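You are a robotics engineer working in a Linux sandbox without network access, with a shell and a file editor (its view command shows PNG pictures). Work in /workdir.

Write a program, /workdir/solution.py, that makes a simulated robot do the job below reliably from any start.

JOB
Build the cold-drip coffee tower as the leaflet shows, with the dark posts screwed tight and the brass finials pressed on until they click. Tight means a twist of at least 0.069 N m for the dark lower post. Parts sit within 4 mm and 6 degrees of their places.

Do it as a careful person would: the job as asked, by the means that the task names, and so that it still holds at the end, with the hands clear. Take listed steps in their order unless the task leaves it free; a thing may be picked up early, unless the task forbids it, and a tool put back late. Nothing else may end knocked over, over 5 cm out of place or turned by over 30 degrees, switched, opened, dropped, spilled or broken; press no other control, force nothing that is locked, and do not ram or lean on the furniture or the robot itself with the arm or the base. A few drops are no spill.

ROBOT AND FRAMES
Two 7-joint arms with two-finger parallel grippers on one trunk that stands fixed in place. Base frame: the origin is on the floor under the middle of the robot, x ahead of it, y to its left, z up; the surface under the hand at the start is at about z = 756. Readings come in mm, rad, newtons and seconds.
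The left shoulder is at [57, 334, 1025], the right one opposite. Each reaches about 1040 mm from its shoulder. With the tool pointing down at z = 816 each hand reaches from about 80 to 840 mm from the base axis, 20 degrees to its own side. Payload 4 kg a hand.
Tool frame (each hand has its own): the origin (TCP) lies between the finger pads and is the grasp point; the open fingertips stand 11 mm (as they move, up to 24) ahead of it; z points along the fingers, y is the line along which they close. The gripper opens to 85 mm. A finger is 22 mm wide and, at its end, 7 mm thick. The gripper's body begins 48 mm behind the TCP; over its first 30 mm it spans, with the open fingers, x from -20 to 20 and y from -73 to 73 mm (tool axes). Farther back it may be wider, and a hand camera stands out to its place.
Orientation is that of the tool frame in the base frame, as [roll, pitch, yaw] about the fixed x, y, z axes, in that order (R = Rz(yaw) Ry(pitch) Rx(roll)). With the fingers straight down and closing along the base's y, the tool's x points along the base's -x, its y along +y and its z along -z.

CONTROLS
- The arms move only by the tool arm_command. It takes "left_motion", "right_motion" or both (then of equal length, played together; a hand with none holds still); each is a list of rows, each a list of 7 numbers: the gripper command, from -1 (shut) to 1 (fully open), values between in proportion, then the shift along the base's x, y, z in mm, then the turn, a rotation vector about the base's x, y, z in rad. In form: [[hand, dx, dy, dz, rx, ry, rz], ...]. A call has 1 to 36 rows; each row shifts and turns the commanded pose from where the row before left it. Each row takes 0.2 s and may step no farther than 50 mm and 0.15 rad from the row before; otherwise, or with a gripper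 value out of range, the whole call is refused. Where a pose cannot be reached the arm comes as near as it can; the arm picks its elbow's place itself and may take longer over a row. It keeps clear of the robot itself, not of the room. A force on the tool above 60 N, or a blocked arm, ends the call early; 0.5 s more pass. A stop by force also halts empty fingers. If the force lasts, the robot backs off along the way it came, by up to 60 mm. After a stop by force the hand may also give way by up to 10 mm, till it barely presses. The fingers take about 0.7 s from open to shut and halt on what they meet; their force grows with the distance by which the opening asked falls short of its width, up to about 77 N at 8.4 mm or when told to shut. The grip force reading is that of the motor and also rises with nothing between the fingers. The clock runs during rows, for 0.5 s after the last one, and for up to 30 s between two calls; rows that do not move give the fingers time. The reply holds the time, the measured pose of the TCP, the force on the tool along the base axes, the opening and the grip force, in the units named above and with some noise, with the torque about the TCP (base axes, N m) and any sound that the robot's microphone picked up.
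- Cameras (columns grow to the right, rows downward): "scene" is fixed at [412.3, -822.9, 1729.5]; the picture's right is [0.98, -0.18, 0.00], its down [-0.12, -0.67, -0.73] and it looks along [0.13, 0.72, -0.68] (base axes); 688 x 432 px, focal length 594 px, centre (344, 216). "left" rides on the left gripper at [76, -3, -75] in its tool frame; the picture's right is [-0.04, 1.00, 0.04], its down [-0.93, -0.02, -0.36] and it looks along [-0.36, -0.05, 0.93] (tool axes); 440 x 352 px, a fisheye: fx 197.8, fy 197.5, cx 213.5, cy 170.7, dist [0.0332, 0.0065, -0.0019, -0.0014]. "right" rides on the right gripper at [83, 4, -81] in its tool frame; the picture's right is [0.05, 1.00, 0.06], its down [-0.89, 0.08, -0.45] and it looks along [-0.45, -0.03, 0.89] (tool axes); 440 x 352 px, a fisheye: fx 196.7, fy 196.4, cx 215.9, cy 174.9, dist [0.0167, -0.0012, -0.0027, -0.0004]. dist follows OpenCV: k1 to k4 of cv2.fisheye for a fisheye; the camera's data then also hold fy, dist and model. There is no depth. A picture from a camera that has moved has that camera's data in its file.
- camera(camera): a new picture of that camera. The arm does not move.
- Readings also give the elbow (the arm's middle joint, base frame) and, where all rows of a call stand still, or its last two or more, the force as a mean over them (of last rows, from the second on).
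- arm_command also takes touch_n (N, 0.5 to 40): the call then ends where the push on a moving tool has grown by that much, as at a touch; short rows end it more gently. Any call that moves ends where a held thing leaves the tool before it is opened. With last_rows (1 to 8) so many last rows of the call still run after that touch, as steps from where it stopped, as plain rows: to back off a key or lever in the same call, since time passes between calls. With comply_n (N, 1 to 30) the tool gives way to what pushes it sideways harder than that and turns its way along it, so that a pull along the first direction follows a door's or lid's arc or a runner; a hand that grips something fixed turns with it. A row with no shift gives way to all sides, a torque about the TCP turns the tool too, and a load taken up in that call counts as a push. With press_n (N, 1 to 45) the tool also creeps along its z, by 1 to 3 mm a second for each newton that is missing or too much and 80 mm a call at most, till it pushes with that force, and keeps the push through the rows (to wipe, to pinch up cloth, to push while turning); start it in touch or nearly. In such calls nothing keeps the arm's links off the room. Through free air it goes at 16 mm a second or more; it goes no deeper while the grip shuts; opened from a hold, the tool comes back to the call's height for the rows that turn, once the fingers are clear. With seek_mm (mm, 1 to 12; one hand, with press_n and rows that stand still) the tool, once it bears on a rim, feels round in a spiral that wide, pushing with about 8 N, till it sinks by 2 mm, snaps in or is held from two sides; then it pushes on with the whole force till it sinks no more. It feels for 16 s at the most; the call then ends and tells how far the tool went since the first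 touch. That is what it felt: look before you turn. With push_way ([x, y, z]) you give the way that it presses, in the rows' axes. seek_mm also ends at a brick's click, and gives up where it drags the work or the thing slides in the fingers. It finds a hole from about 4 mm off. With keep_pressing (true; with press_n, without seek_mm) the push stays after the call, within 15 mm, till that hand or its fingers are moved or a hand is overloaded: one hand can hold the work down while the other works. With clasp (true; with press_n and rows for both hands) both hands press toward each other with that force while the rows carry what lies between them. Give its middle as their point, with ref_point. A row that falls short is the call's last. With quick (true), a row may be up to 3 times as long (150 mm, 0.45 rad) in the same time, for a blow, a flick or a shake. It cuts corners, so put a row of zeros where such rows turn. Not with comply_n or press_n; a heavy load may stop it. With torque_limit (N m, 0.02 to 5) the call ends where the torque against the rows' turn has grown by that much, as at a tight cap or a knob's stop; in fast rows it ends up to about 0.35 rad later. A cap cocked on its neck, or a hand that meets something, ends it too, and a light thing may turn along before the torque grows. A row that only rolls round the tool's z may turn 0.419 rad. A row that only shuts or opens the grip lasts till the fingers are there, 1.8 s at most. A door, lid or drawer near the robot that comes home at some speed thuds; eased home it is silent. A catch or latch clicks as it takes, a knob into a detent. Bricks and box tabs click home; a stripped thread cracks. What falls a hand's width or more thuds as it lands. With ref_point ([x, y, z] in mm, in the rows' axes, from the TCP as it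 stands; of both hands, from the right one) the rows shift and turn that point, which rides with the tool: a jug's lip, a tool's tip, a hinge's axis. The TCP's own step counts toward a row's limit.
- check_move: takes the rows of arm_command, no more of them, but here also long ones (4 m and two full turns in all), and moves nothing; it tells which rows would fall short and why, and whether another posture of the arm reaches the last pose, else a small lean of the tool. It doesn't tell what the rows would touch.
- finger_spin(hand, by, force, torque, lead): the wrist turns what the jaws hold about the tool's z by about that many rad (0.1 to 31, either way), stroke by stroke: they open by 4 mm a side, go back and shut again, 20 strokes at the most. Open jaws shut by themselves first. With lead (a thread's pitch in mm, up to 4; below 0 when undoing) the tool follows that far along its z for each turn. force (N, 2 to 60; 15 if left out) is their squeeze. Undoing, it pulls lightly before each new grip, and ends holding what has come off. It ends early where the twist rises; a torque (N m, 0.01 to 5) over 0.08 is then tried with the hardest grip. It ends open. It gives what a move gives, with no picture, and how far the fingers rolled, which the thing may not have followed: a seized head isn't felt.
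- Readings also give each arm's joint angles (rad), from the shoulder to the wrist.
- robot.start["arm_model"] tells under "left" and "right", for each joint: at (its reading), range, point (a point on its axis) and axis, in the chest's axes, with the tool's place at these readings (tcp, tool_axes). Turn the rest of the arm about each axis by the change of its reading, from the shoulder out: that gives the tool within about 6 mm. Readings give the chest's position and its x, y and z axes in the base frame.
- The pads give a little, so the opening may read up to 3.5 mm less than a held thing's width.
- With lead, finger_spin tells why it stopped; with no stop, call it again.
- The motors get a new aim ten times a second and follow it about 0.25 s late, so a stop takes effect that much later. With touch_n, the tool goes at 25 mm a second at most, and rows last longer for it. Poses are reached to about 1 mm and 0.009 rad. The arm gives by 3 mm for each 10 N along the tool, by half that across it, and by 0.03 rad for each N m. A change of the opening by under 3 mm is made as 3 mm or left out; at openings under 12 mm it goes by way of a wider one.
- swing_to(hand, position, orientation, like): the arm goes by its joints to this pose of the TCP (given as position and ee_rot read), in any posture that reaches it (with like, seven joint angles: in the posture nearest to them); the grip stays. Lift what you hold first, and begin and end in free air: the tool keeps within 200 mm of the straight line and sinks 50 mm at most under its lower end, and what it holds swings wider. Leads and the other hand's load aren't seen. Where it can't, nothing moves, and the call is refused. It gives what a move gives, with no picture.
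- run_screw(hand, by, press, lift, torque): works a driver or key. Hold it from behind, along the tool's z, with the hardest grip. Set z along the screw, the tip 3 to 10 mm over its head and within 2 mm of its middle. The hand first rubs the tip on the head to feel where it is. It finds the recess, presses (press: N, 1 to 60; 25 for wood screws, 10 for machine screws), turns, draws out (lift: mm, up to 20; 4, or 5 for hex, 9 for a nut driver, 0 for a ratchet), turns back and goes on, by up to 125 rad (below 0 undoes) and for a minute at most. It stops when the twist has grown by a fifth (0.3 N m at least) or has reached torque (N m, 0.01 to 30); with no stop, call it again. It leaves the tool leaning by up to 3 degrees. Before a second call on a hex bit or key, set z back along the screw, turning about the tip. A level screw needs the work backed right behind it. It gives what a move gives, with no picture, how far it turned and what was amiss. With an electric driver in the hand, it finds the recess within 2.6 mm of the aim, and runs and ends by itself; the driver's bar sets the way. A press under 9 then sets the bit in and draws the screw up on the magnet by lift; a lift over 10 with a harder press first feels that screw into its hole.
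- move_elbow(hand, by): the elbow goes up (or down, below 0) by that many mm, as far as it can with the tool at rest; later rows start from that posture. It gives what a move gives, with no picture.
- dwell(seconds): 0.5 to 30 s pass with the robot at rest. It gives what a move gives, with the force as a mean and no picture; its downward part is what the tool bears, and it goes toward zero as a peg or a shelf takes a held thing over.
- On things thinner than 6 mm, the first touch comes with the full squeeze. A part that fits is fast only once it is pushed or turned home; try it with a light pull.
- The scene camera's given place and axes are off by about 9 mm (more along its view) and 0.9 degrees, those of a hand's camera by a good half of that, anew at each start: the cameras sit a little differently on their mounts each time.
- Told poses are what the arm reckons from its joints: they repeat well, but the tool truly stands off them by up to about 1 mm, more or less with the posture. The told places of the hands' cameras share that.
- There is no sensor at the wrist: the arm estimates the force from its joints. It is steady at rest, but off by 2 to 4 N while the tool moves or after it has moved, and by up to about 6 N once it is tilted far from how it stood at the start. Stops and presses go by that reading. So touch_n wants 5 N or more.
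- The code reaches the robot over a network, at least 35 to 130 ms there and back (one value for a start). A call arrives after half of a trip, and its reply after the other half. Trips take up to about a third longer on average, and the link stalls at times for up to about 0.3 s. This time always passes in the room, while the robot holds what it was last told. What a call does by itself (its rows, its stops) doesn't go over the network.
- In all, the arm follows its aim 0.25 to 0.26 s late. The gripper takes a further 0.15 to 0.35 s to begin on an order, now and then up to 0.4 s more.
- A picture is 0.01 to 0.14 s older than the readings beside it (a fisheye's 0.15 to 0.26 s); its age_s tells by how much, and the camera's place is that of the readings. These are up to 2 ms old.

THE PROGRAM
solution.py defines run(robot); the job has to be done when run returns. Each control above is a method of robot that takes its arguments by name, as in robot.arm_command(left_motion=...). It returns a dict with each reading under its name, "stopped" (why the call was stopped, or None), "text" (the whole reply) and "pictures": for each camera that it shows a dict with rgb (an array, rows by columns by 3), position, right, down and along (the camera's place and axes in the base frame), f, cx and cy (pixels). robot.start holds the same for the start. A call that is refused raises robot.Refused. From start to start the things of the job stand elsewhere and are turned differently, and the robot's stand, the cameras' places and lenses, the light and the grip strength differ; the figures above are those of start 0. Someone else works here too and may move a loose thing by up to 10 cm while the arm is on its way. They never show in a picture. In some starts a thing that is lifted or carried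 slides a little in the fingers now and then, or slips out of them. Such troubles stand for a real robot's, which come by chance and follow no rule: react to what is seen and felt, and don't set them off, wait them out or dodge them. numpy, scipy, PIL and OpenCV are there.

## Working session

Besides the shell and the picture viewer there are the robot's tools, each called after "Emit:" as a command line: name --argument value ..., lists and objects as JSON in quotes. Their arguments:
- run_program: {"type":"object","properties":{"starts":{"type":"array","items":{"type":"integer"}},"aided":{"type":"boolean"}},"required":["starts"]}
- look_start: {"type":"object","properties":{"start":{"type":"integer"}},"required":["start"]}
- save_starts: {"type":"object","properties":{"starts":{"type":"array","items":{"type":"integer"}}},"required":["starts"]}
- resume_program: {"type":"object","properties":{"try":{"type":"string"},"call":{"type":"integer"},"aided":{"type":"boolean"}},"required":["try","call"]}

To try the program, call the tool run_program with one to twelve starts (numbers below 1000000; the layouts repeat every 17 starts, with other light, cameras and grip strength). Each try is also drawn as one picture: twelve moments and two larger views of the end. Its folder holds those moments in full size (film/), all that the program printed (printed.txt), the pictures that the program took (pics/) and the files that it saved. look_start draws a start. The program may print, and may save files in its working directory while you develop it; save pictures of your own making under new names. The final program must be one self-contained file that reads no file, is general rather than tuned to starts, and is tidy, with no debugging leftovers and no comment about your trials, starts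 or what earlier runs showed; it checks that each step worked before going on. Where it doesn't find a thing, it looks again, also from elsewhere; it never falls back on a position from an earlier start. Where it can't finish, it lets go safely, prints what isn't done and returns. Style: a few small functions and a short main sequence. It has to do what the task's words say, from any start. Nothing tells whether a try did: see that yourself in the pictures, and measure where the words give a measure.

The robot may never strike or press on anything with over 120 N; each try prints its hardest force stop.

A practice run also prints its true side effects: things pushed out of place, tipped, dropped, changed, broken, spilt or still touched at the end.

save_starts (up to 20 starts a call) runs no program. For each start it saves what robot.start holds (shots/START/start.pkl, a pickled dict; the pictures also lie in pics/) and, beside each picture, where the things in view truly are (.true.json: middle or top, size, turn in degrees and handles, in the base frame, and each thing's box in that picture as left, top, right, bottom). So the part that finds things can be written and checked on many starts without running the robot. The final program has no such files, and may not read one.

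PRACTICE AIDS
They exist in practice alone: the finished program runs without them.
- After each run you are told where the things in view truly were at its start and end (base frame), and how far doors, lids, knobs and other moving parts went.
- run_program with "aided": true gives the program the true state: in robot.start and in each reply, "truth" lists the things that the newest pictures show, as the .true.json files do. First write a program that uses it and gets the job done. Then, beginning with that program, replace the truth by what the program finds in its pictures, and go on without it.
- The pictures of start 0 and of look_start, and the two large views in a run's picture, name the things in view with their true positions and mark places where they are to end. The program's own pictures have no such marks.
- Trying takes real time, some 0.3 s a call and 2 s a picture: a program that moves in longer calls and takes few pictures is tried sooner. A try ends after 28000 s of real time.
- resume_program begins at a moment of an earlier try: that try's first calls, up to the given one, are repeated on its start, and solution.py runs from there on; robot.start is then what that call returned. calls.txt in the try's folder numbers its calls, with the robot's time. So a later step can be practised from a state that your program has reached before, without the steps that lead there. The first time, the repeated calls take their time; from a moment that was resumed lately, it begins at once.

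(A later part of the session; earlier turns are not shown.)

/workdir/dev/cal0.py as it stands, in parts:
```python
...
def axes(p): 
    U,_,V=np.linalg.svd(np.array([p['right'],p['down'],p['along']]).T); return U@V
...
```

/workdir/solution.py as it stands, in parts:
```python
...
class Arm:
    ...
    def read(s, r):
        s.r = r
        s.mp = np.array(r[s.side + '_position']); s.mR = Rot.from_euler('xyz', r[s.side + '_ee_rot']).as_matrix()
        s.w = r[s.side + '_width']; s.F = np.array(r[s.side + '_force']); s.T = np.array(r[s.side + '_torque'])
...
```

```bash
cd /workdir && ls . dev src runs
cat > src/a_parts.py <<'EOF'
"""Builds the cold-drip coffee tower.

Every part is a solid of revolution. Parts are found by fitting their outlines to pictures from the
hand cameras, which are first calibrated against each other's views. Lengths are in mm, angles in rad.
"""
import itertools
from dataclasses import dataclass, replace

import cv2
import numpy as np
from scipy.optimize import least_squares
from scipy.spatial.transform import Rotation

X, Y, UP = np.eye(3)


def unit(v):
    return v / (np.linalg.norm(v, axis=-1, keepdims=True) + 1e-12)


def turn(rotvec):
    return Rotation.from_rotvec(rotvec).as_matrix()


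def rotvec(R):
    return Rotation.from_matrix(R).as_rotvec()


def swing(axis):
    """The shortest rotation vector that takes the vertical to `axis`."""
    side = np.cross(UP, axis) + 1e-9 * X
    return unit(side) * np.arctan2(np.linalg.norm(side, axis=-1), axis[..., 2])[..., None]


def heading(angle):
    return np.stack([np.cos(angle), np.sin(angle), np.zeros_like(angle)], -1)


def grid(*ranges):
    return np.stack(np.meshgrid(*ranges, indexing="ij"), -1).reshape(-1, len(ranges)).astype(float)


# ---------------------------------------------------------------- the parts

BRASS, DARK, PALE, GLASS, WHITE, BLACK = range(6)

# Sections from the foot up, at the kit's nominal size: bottom, top, bottom radius, top radius, material.
SECTIONS = {
    "base": [(3, 21, 85, 85, DARK)],
    "stud": [(0, 13, 3, 3, BRASS)],
    "dark post": [(0, 21.5, 8.4, 8.4, BRASS), (21.5, 108, 8.4, 8.4, DARK), (108, 143, 3.2, 3.2, BRASS)],
    "pale post": [(0, 110, 8.4, 8.4, PALE), (110, 127, 3.2, 3.2, BRASS)],
    "shelf": [(0, 9.6, 77.3, 77.3, DARK)],
    "carafe": [(0, 46, 33.5, 34, GLASS), (46, 62, 34, 21.5, GLASS), (62, 77.5, 21.5, 21.5, GLASS)],
    "funnel": [(0, 10, 18, 18, WHITE), (10, 25, 25.5, 25.5, WHITE)],
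    "chamber": [(0, 19, 20, 20, GLASS), (19, 70, 27, 27, GLASS), (70, 80, 27.5, 27.5, BRASS)],
    "filter": [(0, 5, 16.2, 16.2, WHITE), (5, 78, 1.6, 1.6, WHITE), (78, 92, 6, 6, BLACK)],
    "finial": [(0, 14.5, 9.7, 9.7, BRASS), (14.5, 20, 9.7, 7, BRASS), (20, 23.8, 7, 1.5, BRASS)],
    "globe": [(0, 16, 19, 19, GLASS), (16, 33, 27, 37, GLASS), (33, 47, 37, 40.3, GLASS),
              (47, 58, 40.3, 37, GLASS), (58, 73, 37, 25, GLASS), (73, 89.5, 25, 25, GLASS)],
    "lid": [(0, 7.7, 21.5, 21.5, DARK), (7.7, 13.8, 26.6, 26.6, DARK), (13.8, 28.5, 8, 8, BRASS)],
}
CORNERS = 62 * heading(np.arange(3) * 2 * np.pi / 3)

# Circles that show on a part's upper face: x, y, z, radius.
MARKS = {
    "base": [(0, 0, 23, 37), (0, 0, 23, 41.5)],
    "shelf": [(0, 0, 8, 21.5)] + [(x, y, 8, 4.2) for x, y, _ in CORNERS],
}


@dataclass(eq=False)
class Part:
    kind: str
    foot: np.ndarray
    R: np.ndarray
    scale: float

    @property
    def axis(self):
        return self.R[:, 2]

    @property
    def sections(self):
        return np.array(SECTIONS[self.kind]) * ([self.scale] * 4 + [1])

    @property
    def height(self):
        return SECTIONS[self.kind][-1][1] * self.scale

    @property
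    def radius(self):
        return self.sections[:, 2:4].max()

    @property
    def middle(self):
        return self.foot + self.axis * self.height / 2

    def at(self, point):
        """Where a point of the nominal part is."""
        return self.foot + np.asarray(point) * self.scale @ self.R.T

    def moved(self, shift, R=np.eye(3), about=np.zeros(3)):
        return replace(self, foot=about + shift + R @ (self.foot - about), R=R @ self.R)

    def distance(self, points):
        """Distance of points from the part's outside; below zero within it."""
        q = (points - self.foot) @ self.R
        rho, z = np.hypot(q[..., 0], q[..., 1])[..., None], q[..., 2:]
        z0, z1, r0, r1, _ = self.sections.T
        side = (rho - r0 - (r1 - r0) * np.clip((z - z0) / (z1 - z0), 0, 1)) * (z1 - z0) / np.hypot(z1 - z0, r1 - r0)
        end = np.maximum(z0 - z, z - z1)
        return (np.hypot(side.clip(0), end.clip(0)) + np.maximum(side, end).clip(None, 0)).min(-1)

    def material_seen(self, eye, points):
        """The material that the rays from `eye` through `points` meet first; -1 where they miss."""
        e, d = (eye - self.foot) @ self.R, unit(points - eye) @ self.R
        z0, z1, r0, r1, material = self.sections.T
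        dx, dy, dz = d[..., :1], d[..., 1:2], d[..., 2:] + 1e-9
        slope, flat = (r1 - r0) / (z1 - z0), dx * dx + dy * dy + 1e-12
        nearest = -(e[0] * dx + e[1] * dy) / flat
        miss = np.hypot(e[0] + nearest * dx, e[1] + nearest * dy)
        deepest = nearest + slope * dz * miss / np.sqrt(flat * np.maximum(flat - (slope * dz) ** 2, 1e-12))
        t0, t1 = (z0 - e[2]) / dz, (z1 - e[2]) / dz
        t = np.clip(deepest, np.minimum(t0, t1), np.maximum(t0, t1))
        hit = (np.hypot(e[0] + t * dx, e[1] + t * dy) < r0 + slope * (e[2] + t * dz - z0)) & (t > 0)
        return np.where(hit.any(-1), material[np.where(hit, t0 + t1, np.inf).argmin(-1)], -1).astype(int)

    def outline(self, eye):
        """Points on the edges that show from `eye`, and the directions across these edges."""
        e = (eye - self.foot) @ self.R
        points, tangents, circles = [], [], set()
        for z0, z1, r0, r1, _ in self.sections:
            circles |= {(0, 0, z0, r0), (0, 0, z1, r1)}
            cos = (r0 + (r1 - r0) * (e[2] - z0) / (z1 - z0)) / (np.hypot(e[0], e[1]) + 1e-9)
            for sign in (-1, 1) if abs(cos) < 1 else ():
                out = heading(np.arctan2(e[1], e[0]) + sign * np.arccos(cos))
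                start, along = r0 * out + z0 * UP, (r1 - r0) * out + (z1 - z0) * UP
                n = 1 + int(np.linalg.norm(np.cross(along, unit(start - e))) / 2.5)
                points.append(start + np.outer(np.arange(0.5, n) / n, along))
                tangents.append(np.tile(along, (n, 1)))
        marks = [np.array(m) * self.scale for m in MARKS.get(self.kind, []) if e[2] > m[2] + 30]
        for x, y, z, r in sorted(circles) + marks:
            angles = np.linspace(0, 2 * np.pi, int(8 * np.sqrt(r)), endpoint=False)
            points.append([x, y, z] + r * heading(angles))
            tangents.append(heading(angles + np.pi / 2))
        first_mark = sum(map(len, points[:len(points) - len(marks)]))
        points = self.foot + np.vstack(points) @ self.R.T
        across = unit(np.cross(np.vstack(tangents) @ self.R.T, points - eye))
        one, other = self.material_seen(eye, np.array([points + 0.2 * across, points - 0.2 * across]))
        shows = (one != other) | (np.arange(len(points)) >= first_mark)
        return points[shows], across[shows]


def studs(base):
    return [Part("stud", base.at(corner + 21 * UP), base.R, base.scale) for corner in CORNERS]


# ---------------------------------------------------------------- the hand's shape

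def fingertip(opening):
    """How far the fingertips stand ahead of the TCP."""
    return np.sqrt(57 ** 2 - (opening / 2 - 5.5) ** 2) - 32.5


def balls(start, end, half_width, radius):
    """A strip of spheres (x, y, z, radius) from one (y, z) to another in the tool frame."""
    steps = np.linspace(start, end, 1 + int(np.ceil(np.linalg.norm(np.subtract(end, start)) / (1.3 * radius))))
    xs = np.linspace(radius - half_width, half_width - radius, 1 + int(np.ceil(1.5 * (half_width / radius - 1))))
    return [(x, y, z, radius) for x in xs for y, z in steps]


def hand_spheres(opening, lens):
    """Spheres that fill the gripper, its camera at `lens` and the wrist, in the tool frame."""
    y, tip = opening / 2, fingertip(opening)
    knuckle = (min(62, 53 + opening / 5), -66 - opening / 4.5)
    finger = np.array(balls((y + 3.5, tip - 3), (y + 3.5, tip - 8), 11.5, 3.5)
                      + balls((y + 7, tip - 13), (y + 7, tip - 36), 11.5, 7)
                      + balls((y + 7, tip - 45), (y + 24, tip - 51), 14, 7)
                      + balls((y + 24, tip - 51), knuckle, 14, 8)
                      + balls((y + 7, tip - 47), (13, -75), 20, 7)
                      + balls((0, -64), (26, -78), 21, 16))
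    rest = ([(0, 0, z, 42) for z in range(-135, -310, -34)]
            + [(-45, y, z, 16) for y in (-7, 7) for z in (-95, -112)]
            + [(62, y, -161, 23) for y in (-28, 0, 28)]
            + [(lens[0] + 7, lens[1], lens[2] - 17, 26)])
    return np.vstack([finger, finger * [1, -1, 1, 1], rest])

EOF
cat > src/b_view.py <<'EOF'

# ---------------------------------------------------------------- pictures

class View:
    """A picture from a hand camera. `error` is that camera's mounting error: a shift and a turn in its own axes."""

    def __init__(self, picture, tool, opening, error):
        self.picture, self.tool, self.opening = picture, tool, opening
        told = np.array([picture["right"], picture["down"], picture["along"]]).T
        self.told = np.array(picture["position"], float), Rotation.from_matrix(told).as_matrix()
        self.tone = np.log(cv2.GaussianBlur(picture["rgb"].astype(np.float32), (0, 0), 0.6) + 12) @ OPPONENT
        self.correct(error)

    def camera(self, error):
        eye, R = self.told
        return eye + R @ error[:3], R @ turn(error[3:])

    def correct(self, error):
        self.eye, self.R = self.camera(error)
        self.open = np.zeros(self.tone.shape[:2], np.float32)
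        cv2.circle(self.open, (round(self.picture["cx"]), round(self.picture["cy"])), 205, 1, -1)
        spheres = hand_spheres(self.opening, np.zeros(3))
        spheres = spheres[spheres[:, 3] < 20]
        centres = self.tool[0] + spheres[:, :3] @ self.tool[1].T
        sizes = 260 * spheres[:, 3] / np.linalg.norm(centres - self.eye, axis=1) + 4
        for (u, v), size in zip(self.project(centres), sizes):
            cv2.circle(self.open, (round(u), round(v)), round(size), 0, -1)

    def stretch(self, angle):
        return np.polyval([*self.picture["dist"][::-1], 1], angle * angle)

    def project(self, points):
        q, p = (points - self.eye) @ self.R, self.picture
        off = np.hypot(q[..., 0], q[..., 1]) + 1e-9
        angle = np.minimum(np.arctan2(off, q[..., 2]), 1.6)
        return q[..., :2] * (angle * self.stretch(angle) / off)[..., None] * [p["f"], p["fy"]] + [p["cx"], p["cy"]]

    def rays(self, pixels):
        """Directions through pixels, in the camera's axes."""
        p = self.picture
        q = (pixels - [p["cx"], p["cy"]]) / [p["f"], p["fy"]]
        angle = off = np.linalg.norm(q, axis=-1, keepdims=True)
        for _ in range(8):
            angle = off / self.stretch(angle)
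        return np.concatenate([unit(q) * np.sin(angle), np.cos(angle)], -1)


# Turns log RGB into lightness, redness and yellowness.
OPPONENT = np.array([[1 / 3, 1, 0.5], [1 / 3, -1, 0.5], [1 / 3, 0, -1]], np.float32)


def sample(image, pixels):
    flat = pixels.reshape(-1, 2).astype(np.float32)
    padded = np.pad(flat, ((0, 256 - len(flat) % 256), (0, 0))).reshape(-1, 256, 2)
    values = cv2.remap(image, padded, None, cv2.INTER_LINEAR).reshape(-1, *image.shape[2:])
    return values[:len(flat)].reshape(pixels.shape[:-1] + image.shape[2:])


def features(view):
    grey = cv2.cvtColor(view.picture["rgb"], cv2.COLOR_RGB2GRAY)
    sift = cv2.SIFT_create(contrastThreshold=0.01, enable_precise_upscale=True)
    keys, patterns = sift.detectAndCompute(grey, view.open.astype(np.uint8))
    return view.rays(np.array([k.pt for k in keys])), np.sqrt(patterns / patterns.sum(1, keepdims=True))


def mismatch(pair, error):
    """By how many pixels the matched rays of two views miss each other."""
    (eye_a, Ra), (eye_b, Rb) = pair[0].camera(error), pair[1].camera(error)
    a, b, baseline = pair[2] @ Ra.T, pair[3] @ Rb.T, unit(eye_b - eye_a)
    na, nb = np.cross(baseline, a), np.cross(baseline, b)
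    return pair[0].picture["f"] * (na * b).sum(1) / np.sqrt((na * na + nb * nb).sum(1))


def calibrate(views):
    """The mounting error with which the views of one camera agree best, and their matched rays."""
    error, pairs = np.zeros(6), []
    for (one, (rays_a, a)), (other, (rays_b, b)) in itertools.combinations([(v, features(v)) for v in views], 2):
        found = [m for m, second in cv2.BFMatcher().knnMatch(a, b, k=2) if m.distance < 0.82 * second.distance]
        a, b = rays_a[[m.queryIdx for m in found]], rays_b[[m.trainIdx for m in found]]
        likely = abs(mismatch((one, other, a, b), error)) < 15
        if np.linalg.norm(one.eye - other.eye) > 30:
            pairs.append((one, other, a[likely], b[likely]))
    for tolerance in (4, 1.2, 0.4):
        error = least_squares(lambda e: np.concatenate([mismatch(pair, e) for pair in pairs]), error,
                              loss="cauchy", f_scale=tolerance, x_scale=[1, 1, 1, 0.003, 0.003, 0.003]).x
    for view in views:
        view.correct(error)
    return error, pairs

EOF
cat > dev/common.py <<'EOF'
import sys, glob, pickle, time, json
sys.path.insert(0, '/workdir/dev')
for f in sorted(glob.glob('/workdir/src/*.py')): exec(compile(open(f).read(), f, 'exec'))
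np.set_printoptions(suppress=True, precision=2, linewidth=160)
KIND = {'tower base': 'base', 'pale upper post': 'pale post', 'dark lower post': 'dark post', 'round shelf': 'shelf', 'small glass carafe': 'carafe', 'china funnel': 'funnel',
        'glass brew chamber': 'chamber', 'lift-out filter': 'filter', 'glass water globe': 'globe', 'globe lid': 'lid', 'brass finial': 'finial'}
def mkview(p, err=np.zeros(6)):
    r, s = p['r'], p['side']
    v = View(p, (np.array(r[s + '_position']), Rotation.from_euler('xyz', r[s + '_ee_rot']).as_matrix()), r[s + '_width'], err); v.side = s
    return v
def true_parts(truth):
    s = [t for t in truth if t['name'] == 'tower base'][0]['size'][0] / 170
    return [Part(KIND[t['name']], np.array([*t['centre'][:2], t['foot_top_z'][0]]), turn(UP * np.radians(t['yaw'] + 90)), s) for t in truth if t['tilt'] == 0 and t['name'] in KIND]
def draw(v, parts, k=2, box=None, col=(0, 255, 0)):
    im = cv2.resize(v.picture['rgb'], None, fx=k, fy=k, interpolation=cv2.INTER_CUBIC)
    for p in parts:
        for u in v.project(p.outline(v.eye)[0]):
            x, y = np.round((u + .5) * k - .5).astype(int)
            if 0 <= x < im.shape[1] and 0 <= y < im.shape[0]: im[y, x] = col
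    if box is not None:
        c = (v.project(box[0]) * k).astype(int); h = box[1]
        im = np.pad(im, ((2000, 2000), (2000, 2000), (0, 0)))[2000 + c[1] - h:2000 + c[1] + h, 2000 + c[0] - h:2000 + c[0] + h]
    return im[::-1, ::-1]
def sheet(ims, n, name='/workdir/dev/a.png'):
    ims = list(ims) + [0 * ims[0]] * (-len(ims) % n)
    cv2.imwrite(name, np.vstack([np.hstack(ims[i:i + n]) for i in range(0, len(ims), n)])[:, :, ::-1])
EOF
cat > dev/t.py <<'EOF'
from common import *
E={}
for s in (17,1,2,3,4,5,6,7,8):
    D=pickle.load(open(f'runs/009_start{s}/pics.pkl','rb'))
    V=[mkview(p) for p in D['pics']]
    for side in ('left','right'):
        t=time.time(); Q=[v for v in V if v.side==side]
        e1,_=calibrate(Q[::2]); e2,_=calibrate(Q[1::2]); t=time.time()
        e,pairs=calibrate(Q); r=np.concatenate([mismatch(p,e) for p in pairs]); E[s,side]=e
        K=[1,1,1,1e3,1e3,1e3]
        print(s,side,(abs(r)<1).sum(),e*K,(e1-e2)*K,round(time.time()-t,1))
    if s==4:
        T=true_parts(D['start']['truth']); T+=studs(T[0])
        ims=[draw(V[i],T) for i in (2,16)]
        ims=[(im*cv2.resize(.6+.4*V[i].open,None,fx=2,fy=2)[::-1,::-1,None]).astype(np.uint8) for im,i in zip(ims,(2,16))]
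        sheet(ims,2)
pickle.dump(E,open('dev/cal9.pkl','wb'))
EOF
python3 dev/t.py
```

```text
.:
dev
pics
runs
shots
solution.py
src
start0

dev:
a.png
b.png
c.png
cal0.py
cal_s0.pkl
lib0.py
mot0.py
ortho.py
t.py

runs:
002_start9
003_start0
004_start0
005_start0
006_start0
007_start0
008_start0
009_start1
009_start17
009_start2
009_start3
009_start4
009_start5
009_start6
009_start7
009_start8

src:
17 left 1822 [-3.52  1.78  0.27 -3.86 -9.07  2.17] [ 0.01 -1.81 -0.45 -3.72  0.44 -3.82] 0.9
17 right 883 [-1.08  3.15 -1.67  1.95  9.9   3.67] [ 2.96  7.   -4.67  7.95 -7.13 12.17] 0.9
1 left 2234 [  1.74  -2.2   -7.79 -10.79   3.56   4.26] [ 0.53  1.55 -4.15 -0.16 -1.02  0.31] 0.8
1 right 1810 [ 2.19 -0.04 -0.05  4.52  5.46 -1.13] [-0.41 -5.15  9.45 -1.98  0.64  1.7 ] 0.9
2 left 2126 [  2.5    0.91   4.37 -11.56  -2.77  -5.69] [-1.    0.61 -2.77 -0.83  2.36 -3.68] 0.8
2 right 1631 [-4.06  0.35  0.92  0.2  -4.78  8.21] [-0.87 -0.17  0.83  0.32  1.86 -0.66] 0.9
3 left 3211 [-1.16  0.8  -5.71 -2.88 -2.29  4.65] [ 1.71  2.86 -4.91  0.77 -4.12  1.99] 0.8
3 right 2810 [ 1.22  1.14  8.37 -1.04 -0.02  7.01] [-0.26  0.67 -2.68 -2.03  0.14  3.35] 1.0
4 left 2835 [-1.28 -5.88 -3.58 -3.09 -1.84  0.45] [ 0.7   1.9  -3.64  0.55 -1.31 -2.61] 0.9
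4 right 3245 [-0.13 -1.17 -2.63 -0.45  3.38 13.27] [ 0.31 -1.03 -0.75 -0.96 -0.53  3.41] 0.9
5 left 2950 [-4.57 -3.5  -5.13 -1.34 -1.75 -4.57] [ 0.61  4.32 -7.36  0.91  0.02 -0.94] 0.8
5 right 3372 [ 3.12 -0.99 10.36 -0.09 11.54  2.91] [-0.65 -0.67  0.12 -1.84  1.33 -0.71] 0.9
6 left 2576 [ 4.07 -6.9  -6.63 -6.45 -1.66  2.82] [ 0.91  1.33 -3.28 -0.21 -1.95 -0.51] 1.1
6 right 2324 [ 1.44 -2.2  -1.51  9.4   7.66 -7.58] [-0.56 -1.63  0.51 -3.21  1.01  0.04] 0.7
7 left 2755 [-0.41 -3.14 -0.62 -1.47  6.73  1.9 ] [ 0.61 -2.18  3.72  0.97 -1.51  0.83] 0.9
7 right 1907 [-1.51  7.42 -9.88 -0.59  6.64  3.37] [-0.17 -1.26 -1.28 -3.71  1.58 -3.36] 1.0
8 left 2133 [-2.09  1.16  3.63  5.44 -0.91  0.06] [-0.27  1.35 -3.16 -0.11 -0.12 -1.47] 0.9
8 right 1627 [ -4.33   7.78 -14.88  -2.97   5.56  -5.17] [-1.44  0.35 -0.87 -0.05  2.48 -1.35] 0.8/workdir/src/b_view.py:71: RuntimeWarning: invalid value encountered in divide
  return pair[0].picture["f"] * (na * b).sum(1) / np.sqrt((na * na + nb * nb).sum(1))
```

View /workdir/dev/a.png

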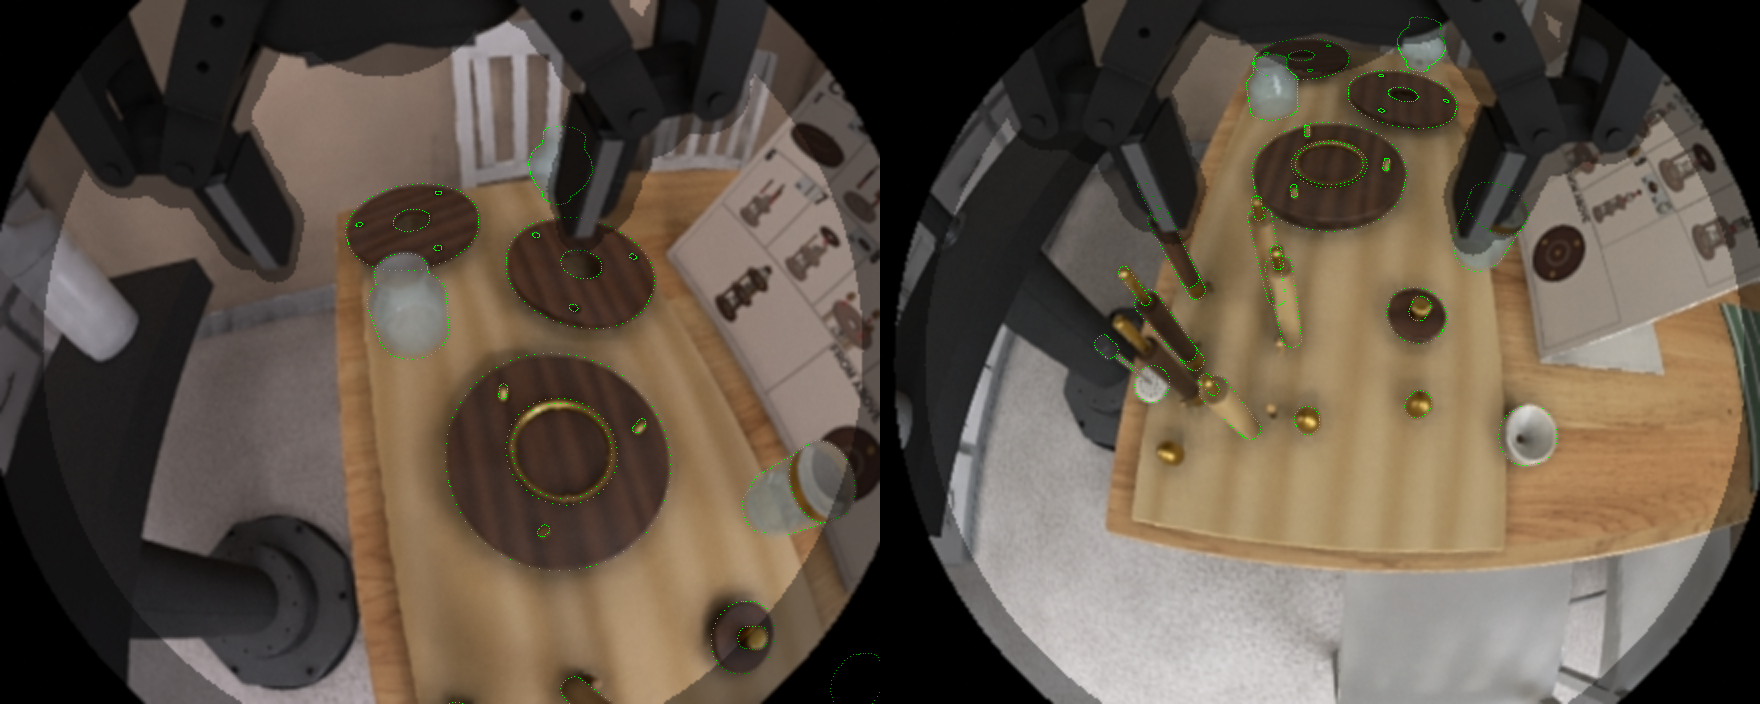

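```bash
cd /workdir && sed -i 's/, 205, 1, -1)/, 213, 1, -1)/' src/b_view.py && cat >> dev/common.py <<'EOF'
def load9(s):
    D = pickle.load(open(f'/workdir/runs/009_start{s}/pics.pkl', 'rb')); E = pickle.load(open('/workdir/dev/cal9.pkl', 'rb'))
    V = []
    for p in D['pics']:
        v = mkview(p, E[s, p['side']])
        if all(np.linalg.norm(v.eye - w.eye) > 10 for w in V): V.append(v)
    return V, true_parts(D['start']['truth']), D['start']['truth']
EOF
cat > dev/t.py <<'EOF'
from common import *
S={m:[] for m in range(8)}
for s in (17,1,2,3,4,5,6,7,8):
    V,T,_=load9(s); b=T[0]; loc={m:[] for m in range(8)}
    G=b.at(grid(np.arange(-110,190,15),np.arange(-350,400,15),[0]))
    G2=b.at(grid(np.arange(215,300,15),np.arange(-380,-220,15),[-11]))
    refs=[]
    for v in V:
        def vis(P,skip=None):
            ok=sample(v.open,v.project(P))>.99
            for o in T:
                if o is not skip: ok&=o.material_seen(v.eye,P)<0
            return P[ok]
        a=sample(v.tone,v.project(G))[sample(v.open,v.project(G))>.99]
        ref=np.median(a[a[:,0]>np.percentile(a[:,0],40)],0); refs.append(ref)
        loc[6].append(sample(v.tone,v.project(vis(G)))-ref); loc[7].append(sample(v.tone,v.project(vis(G2)))-ref)
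        for p in T:
            if np.linalg.norm(p.middle-v.eye)>450: continue
            P=vis(p.at(np.random.uniform([-1,-1,0],[1,1,1],(400,3))*[p.radius,p.radius,p.height]),p)
            m=p.material_seen(v.eye,P)
            for d in np.r_[np.eye(3),-np.eye(3)]*1.8: m[p.material_seen(v.eye,P+d)!=m]=-1
            t=sample(v.tone,v.project(P))-ref
            for k in range(6): loc[k].append(t[m==k])
    print(s,np.mean(refs,0),' '.join(str(np.median(np.vstack(loc[k]),0)) for k in (0,1,2,3,4,5,7)))
    for k in S: S[k].append(np.vstack(loc[k]))
ims=[]
for k,n in enumerate('brass dark pale glass white black board table'.split()):
    a=np.vstack(S[k]); print(n,len(a),a.mean(0),a.std(0),np.corrcoef(a.T)[[0,0,1],[1,2,2]])
for ax,rg in ((0,(-2.2,.8)),(1,(-.3,.4))):
  for k in range(8):
    a=np.vstack(S[k])
    h=np.histogram2d(a[:,ax],a[:,2],100,[rg,(-.8,1.2)])[0][::-1]; h=(255*(h/h.max())**.4).astype(np.uint8)
    h=cv2.cvtColor(cv2.resize(h,None,fx=2,fy=2),cv2.COLOR_GRAY2RGB); h[:,80]=(255,0,0); h[int(200*rg[1]/(rg[1]-rg[0]))]=(255,0,0); h[:,0]=255; ims.append(h)
sheet(ims,8); pickle.dump(S,open('dev/tones.pkl','wb'))
EOF
python3 dev/t.py
```

```text
17 [4.84 0.13 0.31] [-0.46  0.12  0.44] [-0.85  0.1   0.02] [-0.51  0.09  0.21] [ 0.02 -0.13 -0.21] [ 0.05 -0.11 -0.24] [-0.91 -0.04 -0.2 ] [ 0.07  0.01 -0.13]
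1 [4.78 0.23 0.4 ] [-0.34  0.11  0.43] [-0.69  0.09 -0.04] [-0.34  0.09  0.09] [ 0.1  -0.17 -0.21] [ 0.19 -0.14 -0.27] [-0.72 -0.1  -0.23] [ 0.16 -0.05 -0.09]
2 [4.82 0.13 0.37] [-0.46  0.08  0.41] [-0.77  0.11  0.03] [-0.39  0.09  0.22] [ 0.04 -0.15 -0.24] [ 0.16 -0.12 -0.28] [-0.76 -0.1  -0.28] [ 0.18 -0.05 -0.07]
3 [4.86 0.13 0.34] [-0.41  0.13  0.39] [-0.74  0.13 -0.02] [-0.23  0.11  0.11] [ 0.05 -0.14 -0.21] [ 0.14 -0.12 -0.27] [-0.71 -0.1  -0.29] [ 0.05 -0.02  0.03]
4 [4.83 0.17 0.35] [-0.45  0.1   0.45] [-0.77  0.1  -0.01] [-0.5   0.07  0.15] [ 0.06 -0.17 -0.27] [ 0.18 -0.13 -0.29] [-0.73 -0.11 -0.31] [0.17 0.02 0.02]
5 [4.86 0.15 0.28] [-0.29  0.04  0.37] [-0.74  0.1  -0.03] [-0.27  0.06  0.15] [ 0.04 -0.16 -0.22] [ 0.31 -0.14 -0.33] [-0.67 -0.11 -0.31] [-0.01  0.    0.02]
6 [4.8  0.15 0.33] [-0.41  0.1   0.45] [-0.79  0.11 -0.01] [-0.43  0.1   0.14] [ 0.06 -0.16 -0.24] [ 0.19 -0.12 -0.31] [-0.8  -0.09 -0.28] [ 0.19 -0.04  0.05]
7 [4.85 0.1  0.27] [-0.57  0.1   0.39] [-0.8   0.11 -0.02] [-0.47  0.1   0.14] [ 0.03 -0.15 -0.22] [ 0.11 -0.11 -0.3 ] [-0.88 -0.04 -0.23] [ 0.21  0.03 -0.11]
8 [4.9  0.03 0.24] [-0.48  0.13  0.48] [-0.71  0.12 -0.01] [-0.43  0.1   0.13] [ 0.07 -0.13 -0.19] [ 0.2  -0.09 -0.26] [-0.61 -0.11 -0.31] [ 0.14 -0.06 -0.09]
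brass 67198 [-0.38  0.07  0.35] [0.36 0.11 0.33] [-0.83 -0.71  0.9 ]
dark 135643 [-0.76  0.1  -0.01] [0.25 0.06 0.11] [-0.57 -0.54  0.63]
pale 73423 [-0.38  0.09  0.16] [0.32 0.04 0.09] [-0.75 -0.7   0.74]
glass 54146 [ 0.06 -0.15 -0.22] [0.11 0.04 0.07] [-0.5  -0.52  0.87]
white 28733 [ 0.1  -0.11 -0.27] [0.27 0.03 0.06] [-0.51 -0.56  0.87]
black 1587 [-0.77 -0.08 -0.25] [0.25 0.05 0.11] [-0.46 -0.42  0.89]
board 74929 [-0.07  0.01  0.02] [0.24 0.03 0.06] [-0.62 -0.47  0.81]
table 7354 [ 0.17 -0.01 -0.05] [0.19 0.06 0.12] [-0.63 -0.72  0.56]
```

View /workdir/dev/a.png

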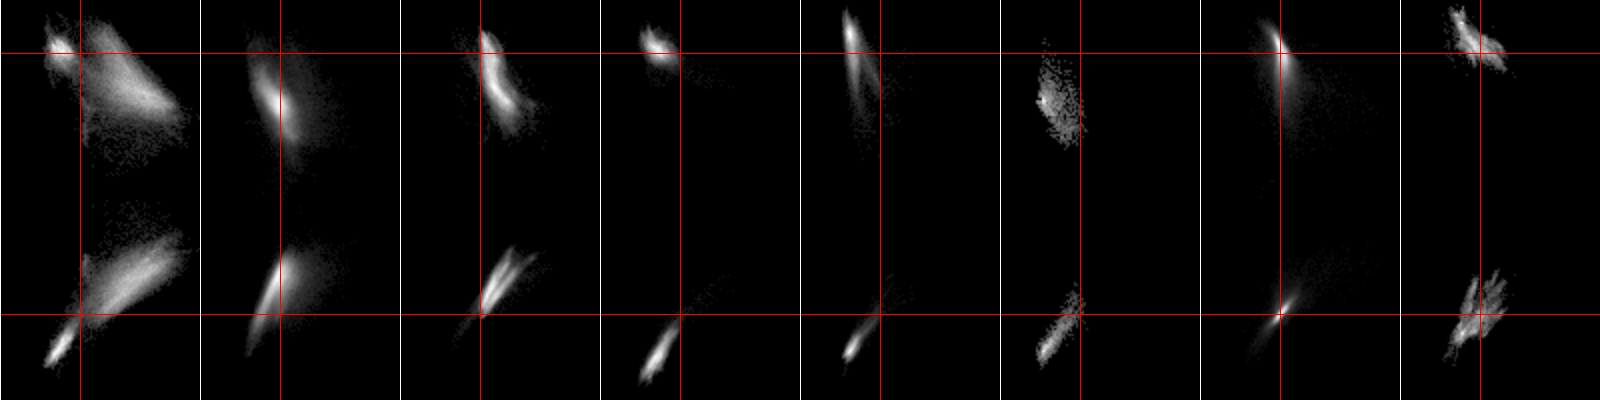

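```bash
cd /workdir && python3 - <<'EOF'
import pickle,numpy as np
np.set_printoptions(suppress=True,precision=3)
S=pickle.load(open('dev/tones.pkl','rb'))
for k in range(8):
    a=np.vstack(S[k])
    if k==0: a=a[a[:,2]>.08]
    for it in range(3):
        d=a-a.mean(0); C=np.cov(d.T); a=a[(d@np.linalg.inv(C)*d).sum(1)<16]
    f=C[2]/np.sqrt(C[2,2]); print(k,a.mean(0),f,np.sqrt(np.abs(np.diag(C)-f*f)))
EOF
python3 - <<'EOF'
s=open('/workdir/src/b_view.py').read()
s=s.replace('''        self.tone = np.log(cv2.GaussianBlur(picture["rgb"].astype(np.float32), (0, 0), 0.6) + 12) @ OPPONENT
''','''        self.smooth = cv2.GaussianBlur(picture["rgb"].astype(np.float32), (0, 0), 0.6) + 12
        self.likeness = None
''').replace("self.tone.shape[:2]","self.smooth.shape[:2]")
s=s.replace('''    def stretch(self, angle):''','''    def classify(self, board):
        """Rates each pixel's likeness to each material; points on the board give the light's colour."""
        tone = np.log(self.smooth) @ OPPONENT
        seen = sample(tone, self.project(board[self.shows(board)]))
        seen = seen if len(seen) > 20 else tone[self.open > 0]
        tone -= np.median(seen[seen[:, 0] >= np.percentile(seen[:, 0], 40)], 0)
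        odds = []
        for mean, trend, spread in COLOURS:
            root = np.linalg.cholesky(np.outer(trend, trend) + np.diag(spread) ** 2)
            off = (((tone - mean) @ np.linalg.inv(root).T) ** 2).sum(-1)
            odds.append((1 + off / 8) ** -5.5 / np.linalg.det(root))
        self.likeness = [np.sqrt(o / np.max(odds, 0)).astype(np.float32) * self.open for o in odds[:BLACK + 1]]

    def shows(self, points, others=()):
        """Which points lie in the picture, hidden neither by the hand nor by other parts."""
        visible = sample(self.open, self.project(points)) > 0.99
        for other in others if len(points) else ():
            sight = unit(points - self.eye)
            if np.linalg.norm(np.cross(sight, other.middle - self.eye), axis=1).min() < other.bulk:
                hidden = other.material_seen(self.eye, points, before=True)
                visible &= hidden < 0
        return visible

    def stretch(self, angle):''')
s=s.replace('''

def sample(''','''
# Mean, main trend and spread of each material's colour beside the board's; then board, table and all else.
COLOURS = [
    ((-0.48, 0.11, 0.48), (-0.24, 0.06, 0.20), (0.22, 0.05, 0.05)),
    ((-0.77, 0.10, -0.02), (-0.14, 0.04, 0.08), (0.18, 0.035, 0.04)),
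    ((-0.38, 0.09, 0.16), (-0.25, 0.035, 0.08), (0.22, 0.025, 0.04)),
    ((0.05, -0.15, -0.22), (-0.05, 0.03, 0.05), (0.14, 0.025, 0.04)),
    ((0.10, -0.11, -0.27), (-0.15, 0.03, 0.06), (0.23, 0.02, 0.04)),
    ((-0.80, -0.08, -0.25), (-0.12, 0.04, 0.09), (0.25, 0.025, 0.05)),
    ((-0.05, 0.00, 0.01), (-0.10, 0.018, 0.035), (0.15, 0.016, 0.025)),
    ((0.12, -0.01, -0.04), (-0.11, 0.03, 0.11), (0.18, 0.05, 0.05)),
    ((-0.30, 0.00, 0.00), (0.00, 0.00, 0.00), (1.00, 0.40, 0.60)),
]


def sample(''')
s=s.replace('''        found = [m for m, second in cv2.BFMatcher().knnMatch(a, b, k=2) if m.distance < 0.82 * second.distance]
        a, b = rays_a[[m.queryIdx for m in found]], rays_b[[m.trainIdx for m in found]]
        likely = abs(mismatch((one, other, a, b), error)) < 15
        if np.linalg.norm(one.eye - other.eye) > 30:
''','''        if np.linalg.norm(one.eye - other.eye) > 30:
            found = [m for m, second in cv2.BFMatcher().knnMatch(a, b, k=2) if m.distance < 0.82 * second.distance]
            a, b = rays_a[[m.queryIdx for m in found]], rays_b[[m.trainIdx for m in found]]
            likely = abs(mismatch((one, other, a, b), error)) < 15
''')
open('/workdir/src/b_view.py','w').write(s)
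s=open('/workdir/src/a_parts.py').read()
s=s.replace('''    @property
    def middle(self):''','''    @property
    def bulk(self):
        """Radius of a sphere about the middle that holds the part."""
        return np.hypot(self.radius, self.height / 2)

    @property
    def middle(self):''')
s=s.replace('''    def material_seen(self, eye, points):
        """The material that the rays from `eye` through `points` meet first; -1 where they miss."""''','''    def material_seen(self, eye, points, before=False):
        """The material that the rays from `eye` through (or only up to) `points` meet first; -1 for none."""''')
s=s.replace('''        t = np.clip(deepest, np.minimum(t0, t1), np.maximum(t0, t1))
        hit = (np.hypot(e[0] + t * dx, e[1] + t * dy) < r0 + slope * (e[2] + t * dz - z0)) & (t > 0)
''','''        end = np.linalg.norm(points - eye, axis=-1, keepdims=True) - 3 if before else np.inf
        first, last = np.minimum(t0, t1).clip(0), np.maximum(t0, t1).clip(None, end)
        t = np.clip(deepest, first, last)
        hit = (np.hypot(e[0] + t * dx, e[1] + t * dy) < r0 + slope * (e[2] + t * dz - z0)) & (first < last)
''')
s=s.replace('''    def at(self, point):''','''    @property
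    def lowest(self):
        s = self.sections
        return self.foot[2] + (s[:, :2] * self.axis[2] - s[:, 2:4] * np.hypot(*self.axis[:2])).min()

    def at(self, point):''')
open('/workdir/src/a_parts.py','w').write(s)
EOF
cat > src/c_find.py <<'EOF'

# ---------------------------------------------------------------- fitting and finding

def edges(view, group, others, reach):
    """Looks for the picture's edges within `reach` pixels of a group's outline.

    Gives the outline points, their pixel shift for each mm, the edges' offsets and how surely each is an edge.
    """
    points, across = map(np.vstack, zip(*[part.outline(view.eye) for part in group]))
    visible = view.shows(points, others)
    points, across = points[visible], across[visible]
    pixels = view.project(points)
    slopes = view.project(points[:, None] + np.eye(3)) - pixels[:, None]
    along = unit(np.einsum("ni,nij->nj", np.cross(across, points - view.eye), slopes))
    normal = along[:, ::-1] * [1, -1]
    offsets = np.arange(-reach - 1, reach + 1.1, 0.5)
    line = pixels[:, None] + offsets[:, None] * normal[:, None]
    one, other = (sample(view.smooth, line + side * along[:, None]) @ OPPONENT for side in (-0.8, 0.8))
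    weight = [1, 1.5, 1.3] / ((one + other)[..., :1].mean(1, keepdims=True) / 2 + 10)
    strength = np.linalg.norm(((one + other)[:, 2:] - (one + other)[:, :-2]) / 2 * weight, axis=-1)
    askew = np.linalg.norm((one - other)[:, 1:-1] / 1.6 * weight, axis=-1)
    before, here, after = strength[:, :-2], strength[:, 1:-1], strength[:, 2:]
    peaks = here * (here >= before) * (here >= after)
    best = np.arange(len(points)), (np.sqrt(peaks) * np.exp(-0.7 * (offsets[2:-2] / reach) ** 2)).argmax(1)
    fine = 0.25 * (before - after)[best] / ((before + after - 2 * here)[best] - 1e-9)
    sure = peaks[best] ** 2 / (peaks[best] ** 2 + 4 * askew[:, 1:-1][best] ** 2 + 0.035 ** 2)
    return points, np.einsum("nij,nj->ni", slopes, normal), offsets[2:-2][best[1]] + fine.clip(-0.3, 0.3), sure


# How far a fit may go: shifts along x, y and z, turns about them, and the change of size.
FREE = (20, 20, 20, 0.5, 0.5, 0.5, 1e-6)
LEVEL = (20, 20, 20, 1e-5, 1e-5, 0.5, 1e-6)
SLIDING = (20, 20, 0.2, 1e-5, 1e-5, 0.5, 1e-6)
SIZING = (20, 20, 20, 1e-5, 1e-5, 0.5, 0.05)


def fit(group, views, others=(), freedom=FREE, reaches=(4, 3, 2, 1.5, 1.5)):
    """Moves a group of parts as one until its outline lies on the views' edges. Also gives the share that does."""
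    total, prior, support = np.zeros(7), np.diag(1 / np.square(freedom)), 0
    for reach in reaches:
        centre, matrix, vector, supported, counted = group[0].middle, prior.copy(), -prior @ total, 0, 0.3
        for view in views:
            points, slope, offset, sure = edges(view, group, others, reach)
            rows = np.c_[slope, np.cross(points - centre, slope), (slope * (points - centre)).sum(1)]
            weight = sure / (1 + (offset / (0.4 * reach)) ** 2) ** 2 * 200 / (len(points) + 50)
            matrix += rows.T * weight @ rows
            vector += rows.T * weight @ offset
            supported += (sure / (1 + (offset / 1.1) ** 4)).sum() / (len(points) + 30)
            counted += len(points) / (len(points) + 30)
        step = np.linalg.solve(matrix, vector)
        total, support = total + step, supported / counted
        group = [part.moved(step[:3] + step[6] * (part.foot - centre), turn(step[3:6]), centre) for part in group]
        group = [replace(part, scale=part.scale * (1 + step[6])) for part in group]
    return group, support


def probes(kind):
    """Points in and round a nominal part, the material that each tests for, and what its presence counts."""
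    found = []
    sections = SECTIONS[kind]
    sizes = [np.sqrt((z1 - z0 + r0) * r0) for z0, z1, r0, _, _ in sections]
    widest = max(max(s[2:4]) for s in sections)
    for (z0, z1, r0, r1, material), size in zip(sections, sizes):
        n = int(np.ceil(16 * size / sum(sizes)))
        for i in range(n):
            t, out = (i + 0.5) / n, heading(2.4 * len(found) / 2)
            r, height = r0 + t * (r1 - r0), (z0 + t * (z1 - z0)) * UP
            clear = widest if material == sections[0][4] and z1 < 3 * widest else r
            found += [(*(height + max(0.85 * r - 3, 0) * out), material, 1), (*(height - (1.2 * clear + 7) * out), material, -0.6)]
    found = np.array(found)
    return found[:, :3], found[:, 3].astype(int), found[:, 4] * 2 / len(found)


def likeness(views, points, material):
    """How much the points look like the material, as a mean over the views, near ones counting more."""
    total, weights = 0, 0.15
    for view in views:
        pixels, weight = view.project(points), 1 / (1 + (((points - view.eye) / 350) ** 2).sum(-1) ** 2)
        total = total + weight * sample(view.likeness[material], pixels)
        weights = weights + weight * sample(view.open, pixels)
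    return total / weights


def colour_score(kind, scale, feet, Rs, views):
    points, materials, counts = probes(kind)
    points = feet[:, None] + np.einsum("nij,kj->nki", Rs, points * scale)
    return sum(likeness(views, points[:, materials == m], m) @ counts[materials == m] for m in set(materials))


def nearest_views(views, point, count=7):
    showing = [view for view in views if view.shows(point + grid([-15, 15], [-15, 15], [0])).any()]
    return sorted(showing, key=lambda view: np.linalg.norm(view.eye - point))[:count]


def with_best_turn(part, views):
    """A base or shelf turned so that its three corners lie on the studs or holes."""
    angles = np.radians(np.arange(0, 360, 2))
    height = 27 if part.kind == "base" else 8
    ring = [part.at(r * heading(angles) + height * UP) for r in (62, 51, 72)]
    if part.kind == "base":
        signal = likeness(views, ring[0], BRASS)
    else:
        signal = 0
        for view in views:
            on, inner, outer = (np.log(sample(view.smooth, view.project(r)).mean(-1) + 1) for r in ring)
            signal = signal + view.shows(ring[0]) * np.minimum(abs(on - inner), abs(on - outer)).clip(0, 0.4)
    signal = signal.reshape(3, -1).sum(0)
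    best = angles[(signal + 0.7 * (np.roll(signal, 1) + np.roll(signal, -1))).argmax()]
    return replace(part, R=part.R @ turn(best * UP))


def guesses(kind, scale, views, spots, levels, known, upright):
    """Resting poses over the spots that agree best with the views' colours, the best first."""
    z0, z1, r, _, material = max(SECTIONS[kind], key=lambda s: (s[1] - s[0]) * s[2] ** 2)
    core = scale * ((z0 + z1) / 2 * UP + (50 * X if r > 50 else 0))
    if upright:
        axes, heights = UP[None], np.add(levels, core[2])
    else:
        z = np.linspace(1, 0.85 if r > 50 else -1, 40 if r > 50 else 400)
        axes = heading(2.39996 * np.arange(len(z))) * np.sqrt(1 - z * z)[:, None] + np.outer(z, UP)
        heights = min(levels) + np.arange(5, 60, 5)
    cores = (spots[:, None] * [1, 1, 0] + np.outer(heights, UP)).reshape(-1, 3)
    cores = cores[np.argsort(-likeness(views, cores, material))[:20000]]
    for part in known:
        cores = cores[part.distance(cores) > 3]
    cores, Rs = cores[:3000 if upright else 400], turn(swing(axes))
    feet = cores[:, None] - Rs @ core
    lowest = feet[..., 2] + [Part(kind, np.zeros(3), R, scale).lowest for R in Rs]
    i, j = np.nonzero(abs(lowest[..., None] - levels).min(-1) < 4)
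    feet, Rs = feet[i, j], Rs[j]
    scores = np.concatenate([colour_score(kind, scale, feet[k:k + 5000], Rs[k:k + 5000], views)
                             for k in range(0, len(feet) + 1, 5000)])
    tops = feet + Rs[:, :, 2] * scale * max(SECTIONS[kind][-1][1], r)
    while len(scores) and scores.max() > 0.08:
        k = scores.argmax()
        yield Part(kind, feet[k], Rs[k], scale)
        scores[np.linalg.norm(feet - feet[k], axis=1) + np.linalg.norm(tops - tops[k], axis=1) < 8 + 0.4 * r] = 0


def refine(part, views, others, freedom):
    """Fits one part to the views that show it best, and rates the result by its edges and its colours."""
    views = nearest_views(views, part.middle)
    if not views:
        return part, 0
    (part,), support = fit([part], views, others, freedom, (6, 4, 3, 2, 1.5, 1.5) if part.radius > 20 else (3, 3, 2, 1.5, 1.5))
    if part.kind in MARKS:
        part = with_best_turn(part, views)
        (part, *_), support = fit([part] + (studs(part) if part.kind == "base" else []), views, others, freedom, (2, 2, 1.5))
    colour = colour_score(part.kind, part.scale, part.foot[None], part.R[None], views)[0]
    return part, support * np.clip(colour / 0.3, 0, 1)

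EOF
cat > dev/t.py <<'EOF'
from common import *
import itertools
for s in map(int,sys.argv[1:]):
    V,T,tr=load9(s); t0=time.time()
    for v in V: v.classify(grid(np.arange(450,720,15),np.arange(-300,350,15),[765]))
    c=[refine(g,V,[],SIZING) for g in itertools.islice(guesses('base',1.02,V,grid(np.arange(380,760,8),np.arange(-350,400,8),[0]),[765],[],True),8)]
    print(s,'base',[(round(q,2),p.foot.round(1).tolist(),round(p.scale,4)) for p,q in c[:4]],T[0].foot,T[0].scale,round(time.time()-t0))
    b=max(c,key=lambda x:x[1])[0]; known=[b]; z=b.foot[2]; S=b.scale
    for v in V: v.classify(b.foot+grid(np.arange(-110,190,15),np.arange(-350,400,15),[0]))
    spots=b.foot+grid(np.arange(-290,380,4),np.arange(-470,480,4),[0])
    for kind,n in [('shelf',2),('globe',1),('carafe',1),('chamber',1),('dark post',3),('lid',1),('funnel',1),('pale post',3),('filter',1),('finial',3)]:
        t0=time.time()
        c=[refine(g,V,known,SLIDING) for g in itertools.islice(guesses(kind,S,V,spots,[z+11.3*S,z] if kind=='shelf' else [z,z-11.3*S],known,True),3*n+2)]
        o=np.argsort([-q for p,q in c]); out=[]; k=0
        for i in o:
            p,q=c[i]
            if min(o.distance(p.middle) for o in known)<0: continue
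            e=min([t.foot-p.foot for t in T if t.kind==kind]+[np.full(3,999)],key=np.linalg.norm)
            out.append(f'#{i} {q:.2f} '+(str(e.round(1)) if np.linalg.norm(e)<15 else '-'))
            if k<n and q>.45: known.append(p)
            k+=1
            if k>n: break
        print('  ',kind,' | '.join(out),f'{time.time()-t0:.0f}s')
EOF
python3 dev/t.py 4 8
```

```text
0 [-0.485  0.117  0.51 ] [-0.19   0.042  0.191] [0.247 0.042 0.   ]
1 [-0.764  0.099 -0.019] [-0.149  0.039  0.099] [0.174 0.04  0.   ]
2 [-0.373  0.092  0.154] [-0.226  0.032  0.085] [0.221 0.03  0.   ]
3 [ 0.056 -0.146 -0.222] [-0.053  0.034  0.07 ] [0.089 0.019 0.   ]
4 [ 0.118 -0.115 -0.273] [-0.121  0.021  0.05 ] [0.21  0.015 0.   ]
5 [-0.775 -0.082 -0.254] [-0.106  0.047  0.106] [0.227 0.023 0.   ]
6 [-0.042  0.006  0.017] [-0.108  0.019  0.05 ] [0.173 0.01  0.   ]
7 [ 0.171 -0.013 -0.051] [-0.138  0.032  0.121] [0.129 0.047 0.   ]
4 base [(np.float64(0.21), [690.0, 317.5, 760.6], np.float64(0.9865)), (np.float64(0.25), [611.5, 120.5, 764.8], np.float64(1.0337)), (np.float64(0.18), [630.0, 121.0, 764.5], np.float64(1.0153)), (np.float64(0.15), [624.8, 101.3, 764.2], np.float64(1.0205))] [619. 118. 761.] 1.035294117647059 2
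   shelf #1 0.64 [-0.2  0.8 -2.7] | #3 0.48 [-1.5 -0.1 -3.2] | #0 0.23 [-1.7 -5.4  8.2] 1s
   globe #1 0.50 [ 0.3  2.7 -3.6] | #0 0.24 - 1s
   carafe #0 0.64 [-0.6 -0.5 -3.6] 1s
   chamber #1 0.52 [ 1.4  1.6 -3.6] 1s
   dark post #2 0.54 [-1.2  0.2 -3.7] | #3 0.51 [-0.6  0.1 -3.7] | #5 0.49 - 1s
   lid #1 0.41 - | #3 0.31 - 1s
   funnel #0 0.62 [ 1.1  0.6 -3.9] 1s
   pale post #0 0.50 [-0.1  0.5 -3.7] | #2 0.47 [ 0.6 -0.  -3.7] | #4 0.47 [-0.1  0.6 -3.8] 1s
   filter #4 0.19 - | #0 0.17 - 1s
   finial #2 0.61 [ 1.   0.5 -3.6] | #5 0.60 [-0.3 -0.2 -3.6] | #6 0.53 - | #4 0.22 - 1s
8 base [(np.float64(0.16), [585.8, 195.5, 760.3], np.float64(1.0051)), (np.float64(0.4), [619.8, -115.4, 770.8], np.float64(0.9928)), (np.float64(0.21), [629.9, -103.9, 765.7], np.float64(1.0162)), (np.float64(0.14), [608.6, -94.5, 764.6], np.float64(1.0112))] [ 622. -114.  773.] 0.9882352941176471 2
   shelf #2 0.68 [-0.1  0.7  1.8] | #1 0.66 [-0.8  2.   1.8] | #3 0.22 - 1s
   globe #1 0.53 [0.2 0.7 2. ] | #0 0.22 - 1s
   carafe #0 0.56 [0.2 0.8 2.1] 0s
   chamber #0 0.22 - | #3 0.18 - 1s
   dark post #0 0.62 [0.4 0.9 2.1] | #3 0.57 - | #1 0.55 [0.  0.7 2.2] | #7 0.29 - 1s
   lid #3 0.34 - | #1 0.34 - 1s
   funnel #0 0.54 [-0.7  0.9  2.1] | #4 0.13 - 0s
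   pale post #2 0.52 [0.7 1.1 2.2] | #1 0.51 [0.3 0.6 2.2] | #0 0.49 [0.8 1.4 2.1] 1s
   filter #0 0.49 [0.5 1.3 2.1] | #2 0.24 - 1s
   finial #2 0.57 [0.4 1.3 2.1] | #0 0.57 [0.6 0.6 2.1] | #10 0.41 - | #3 0.33 - 1s
```

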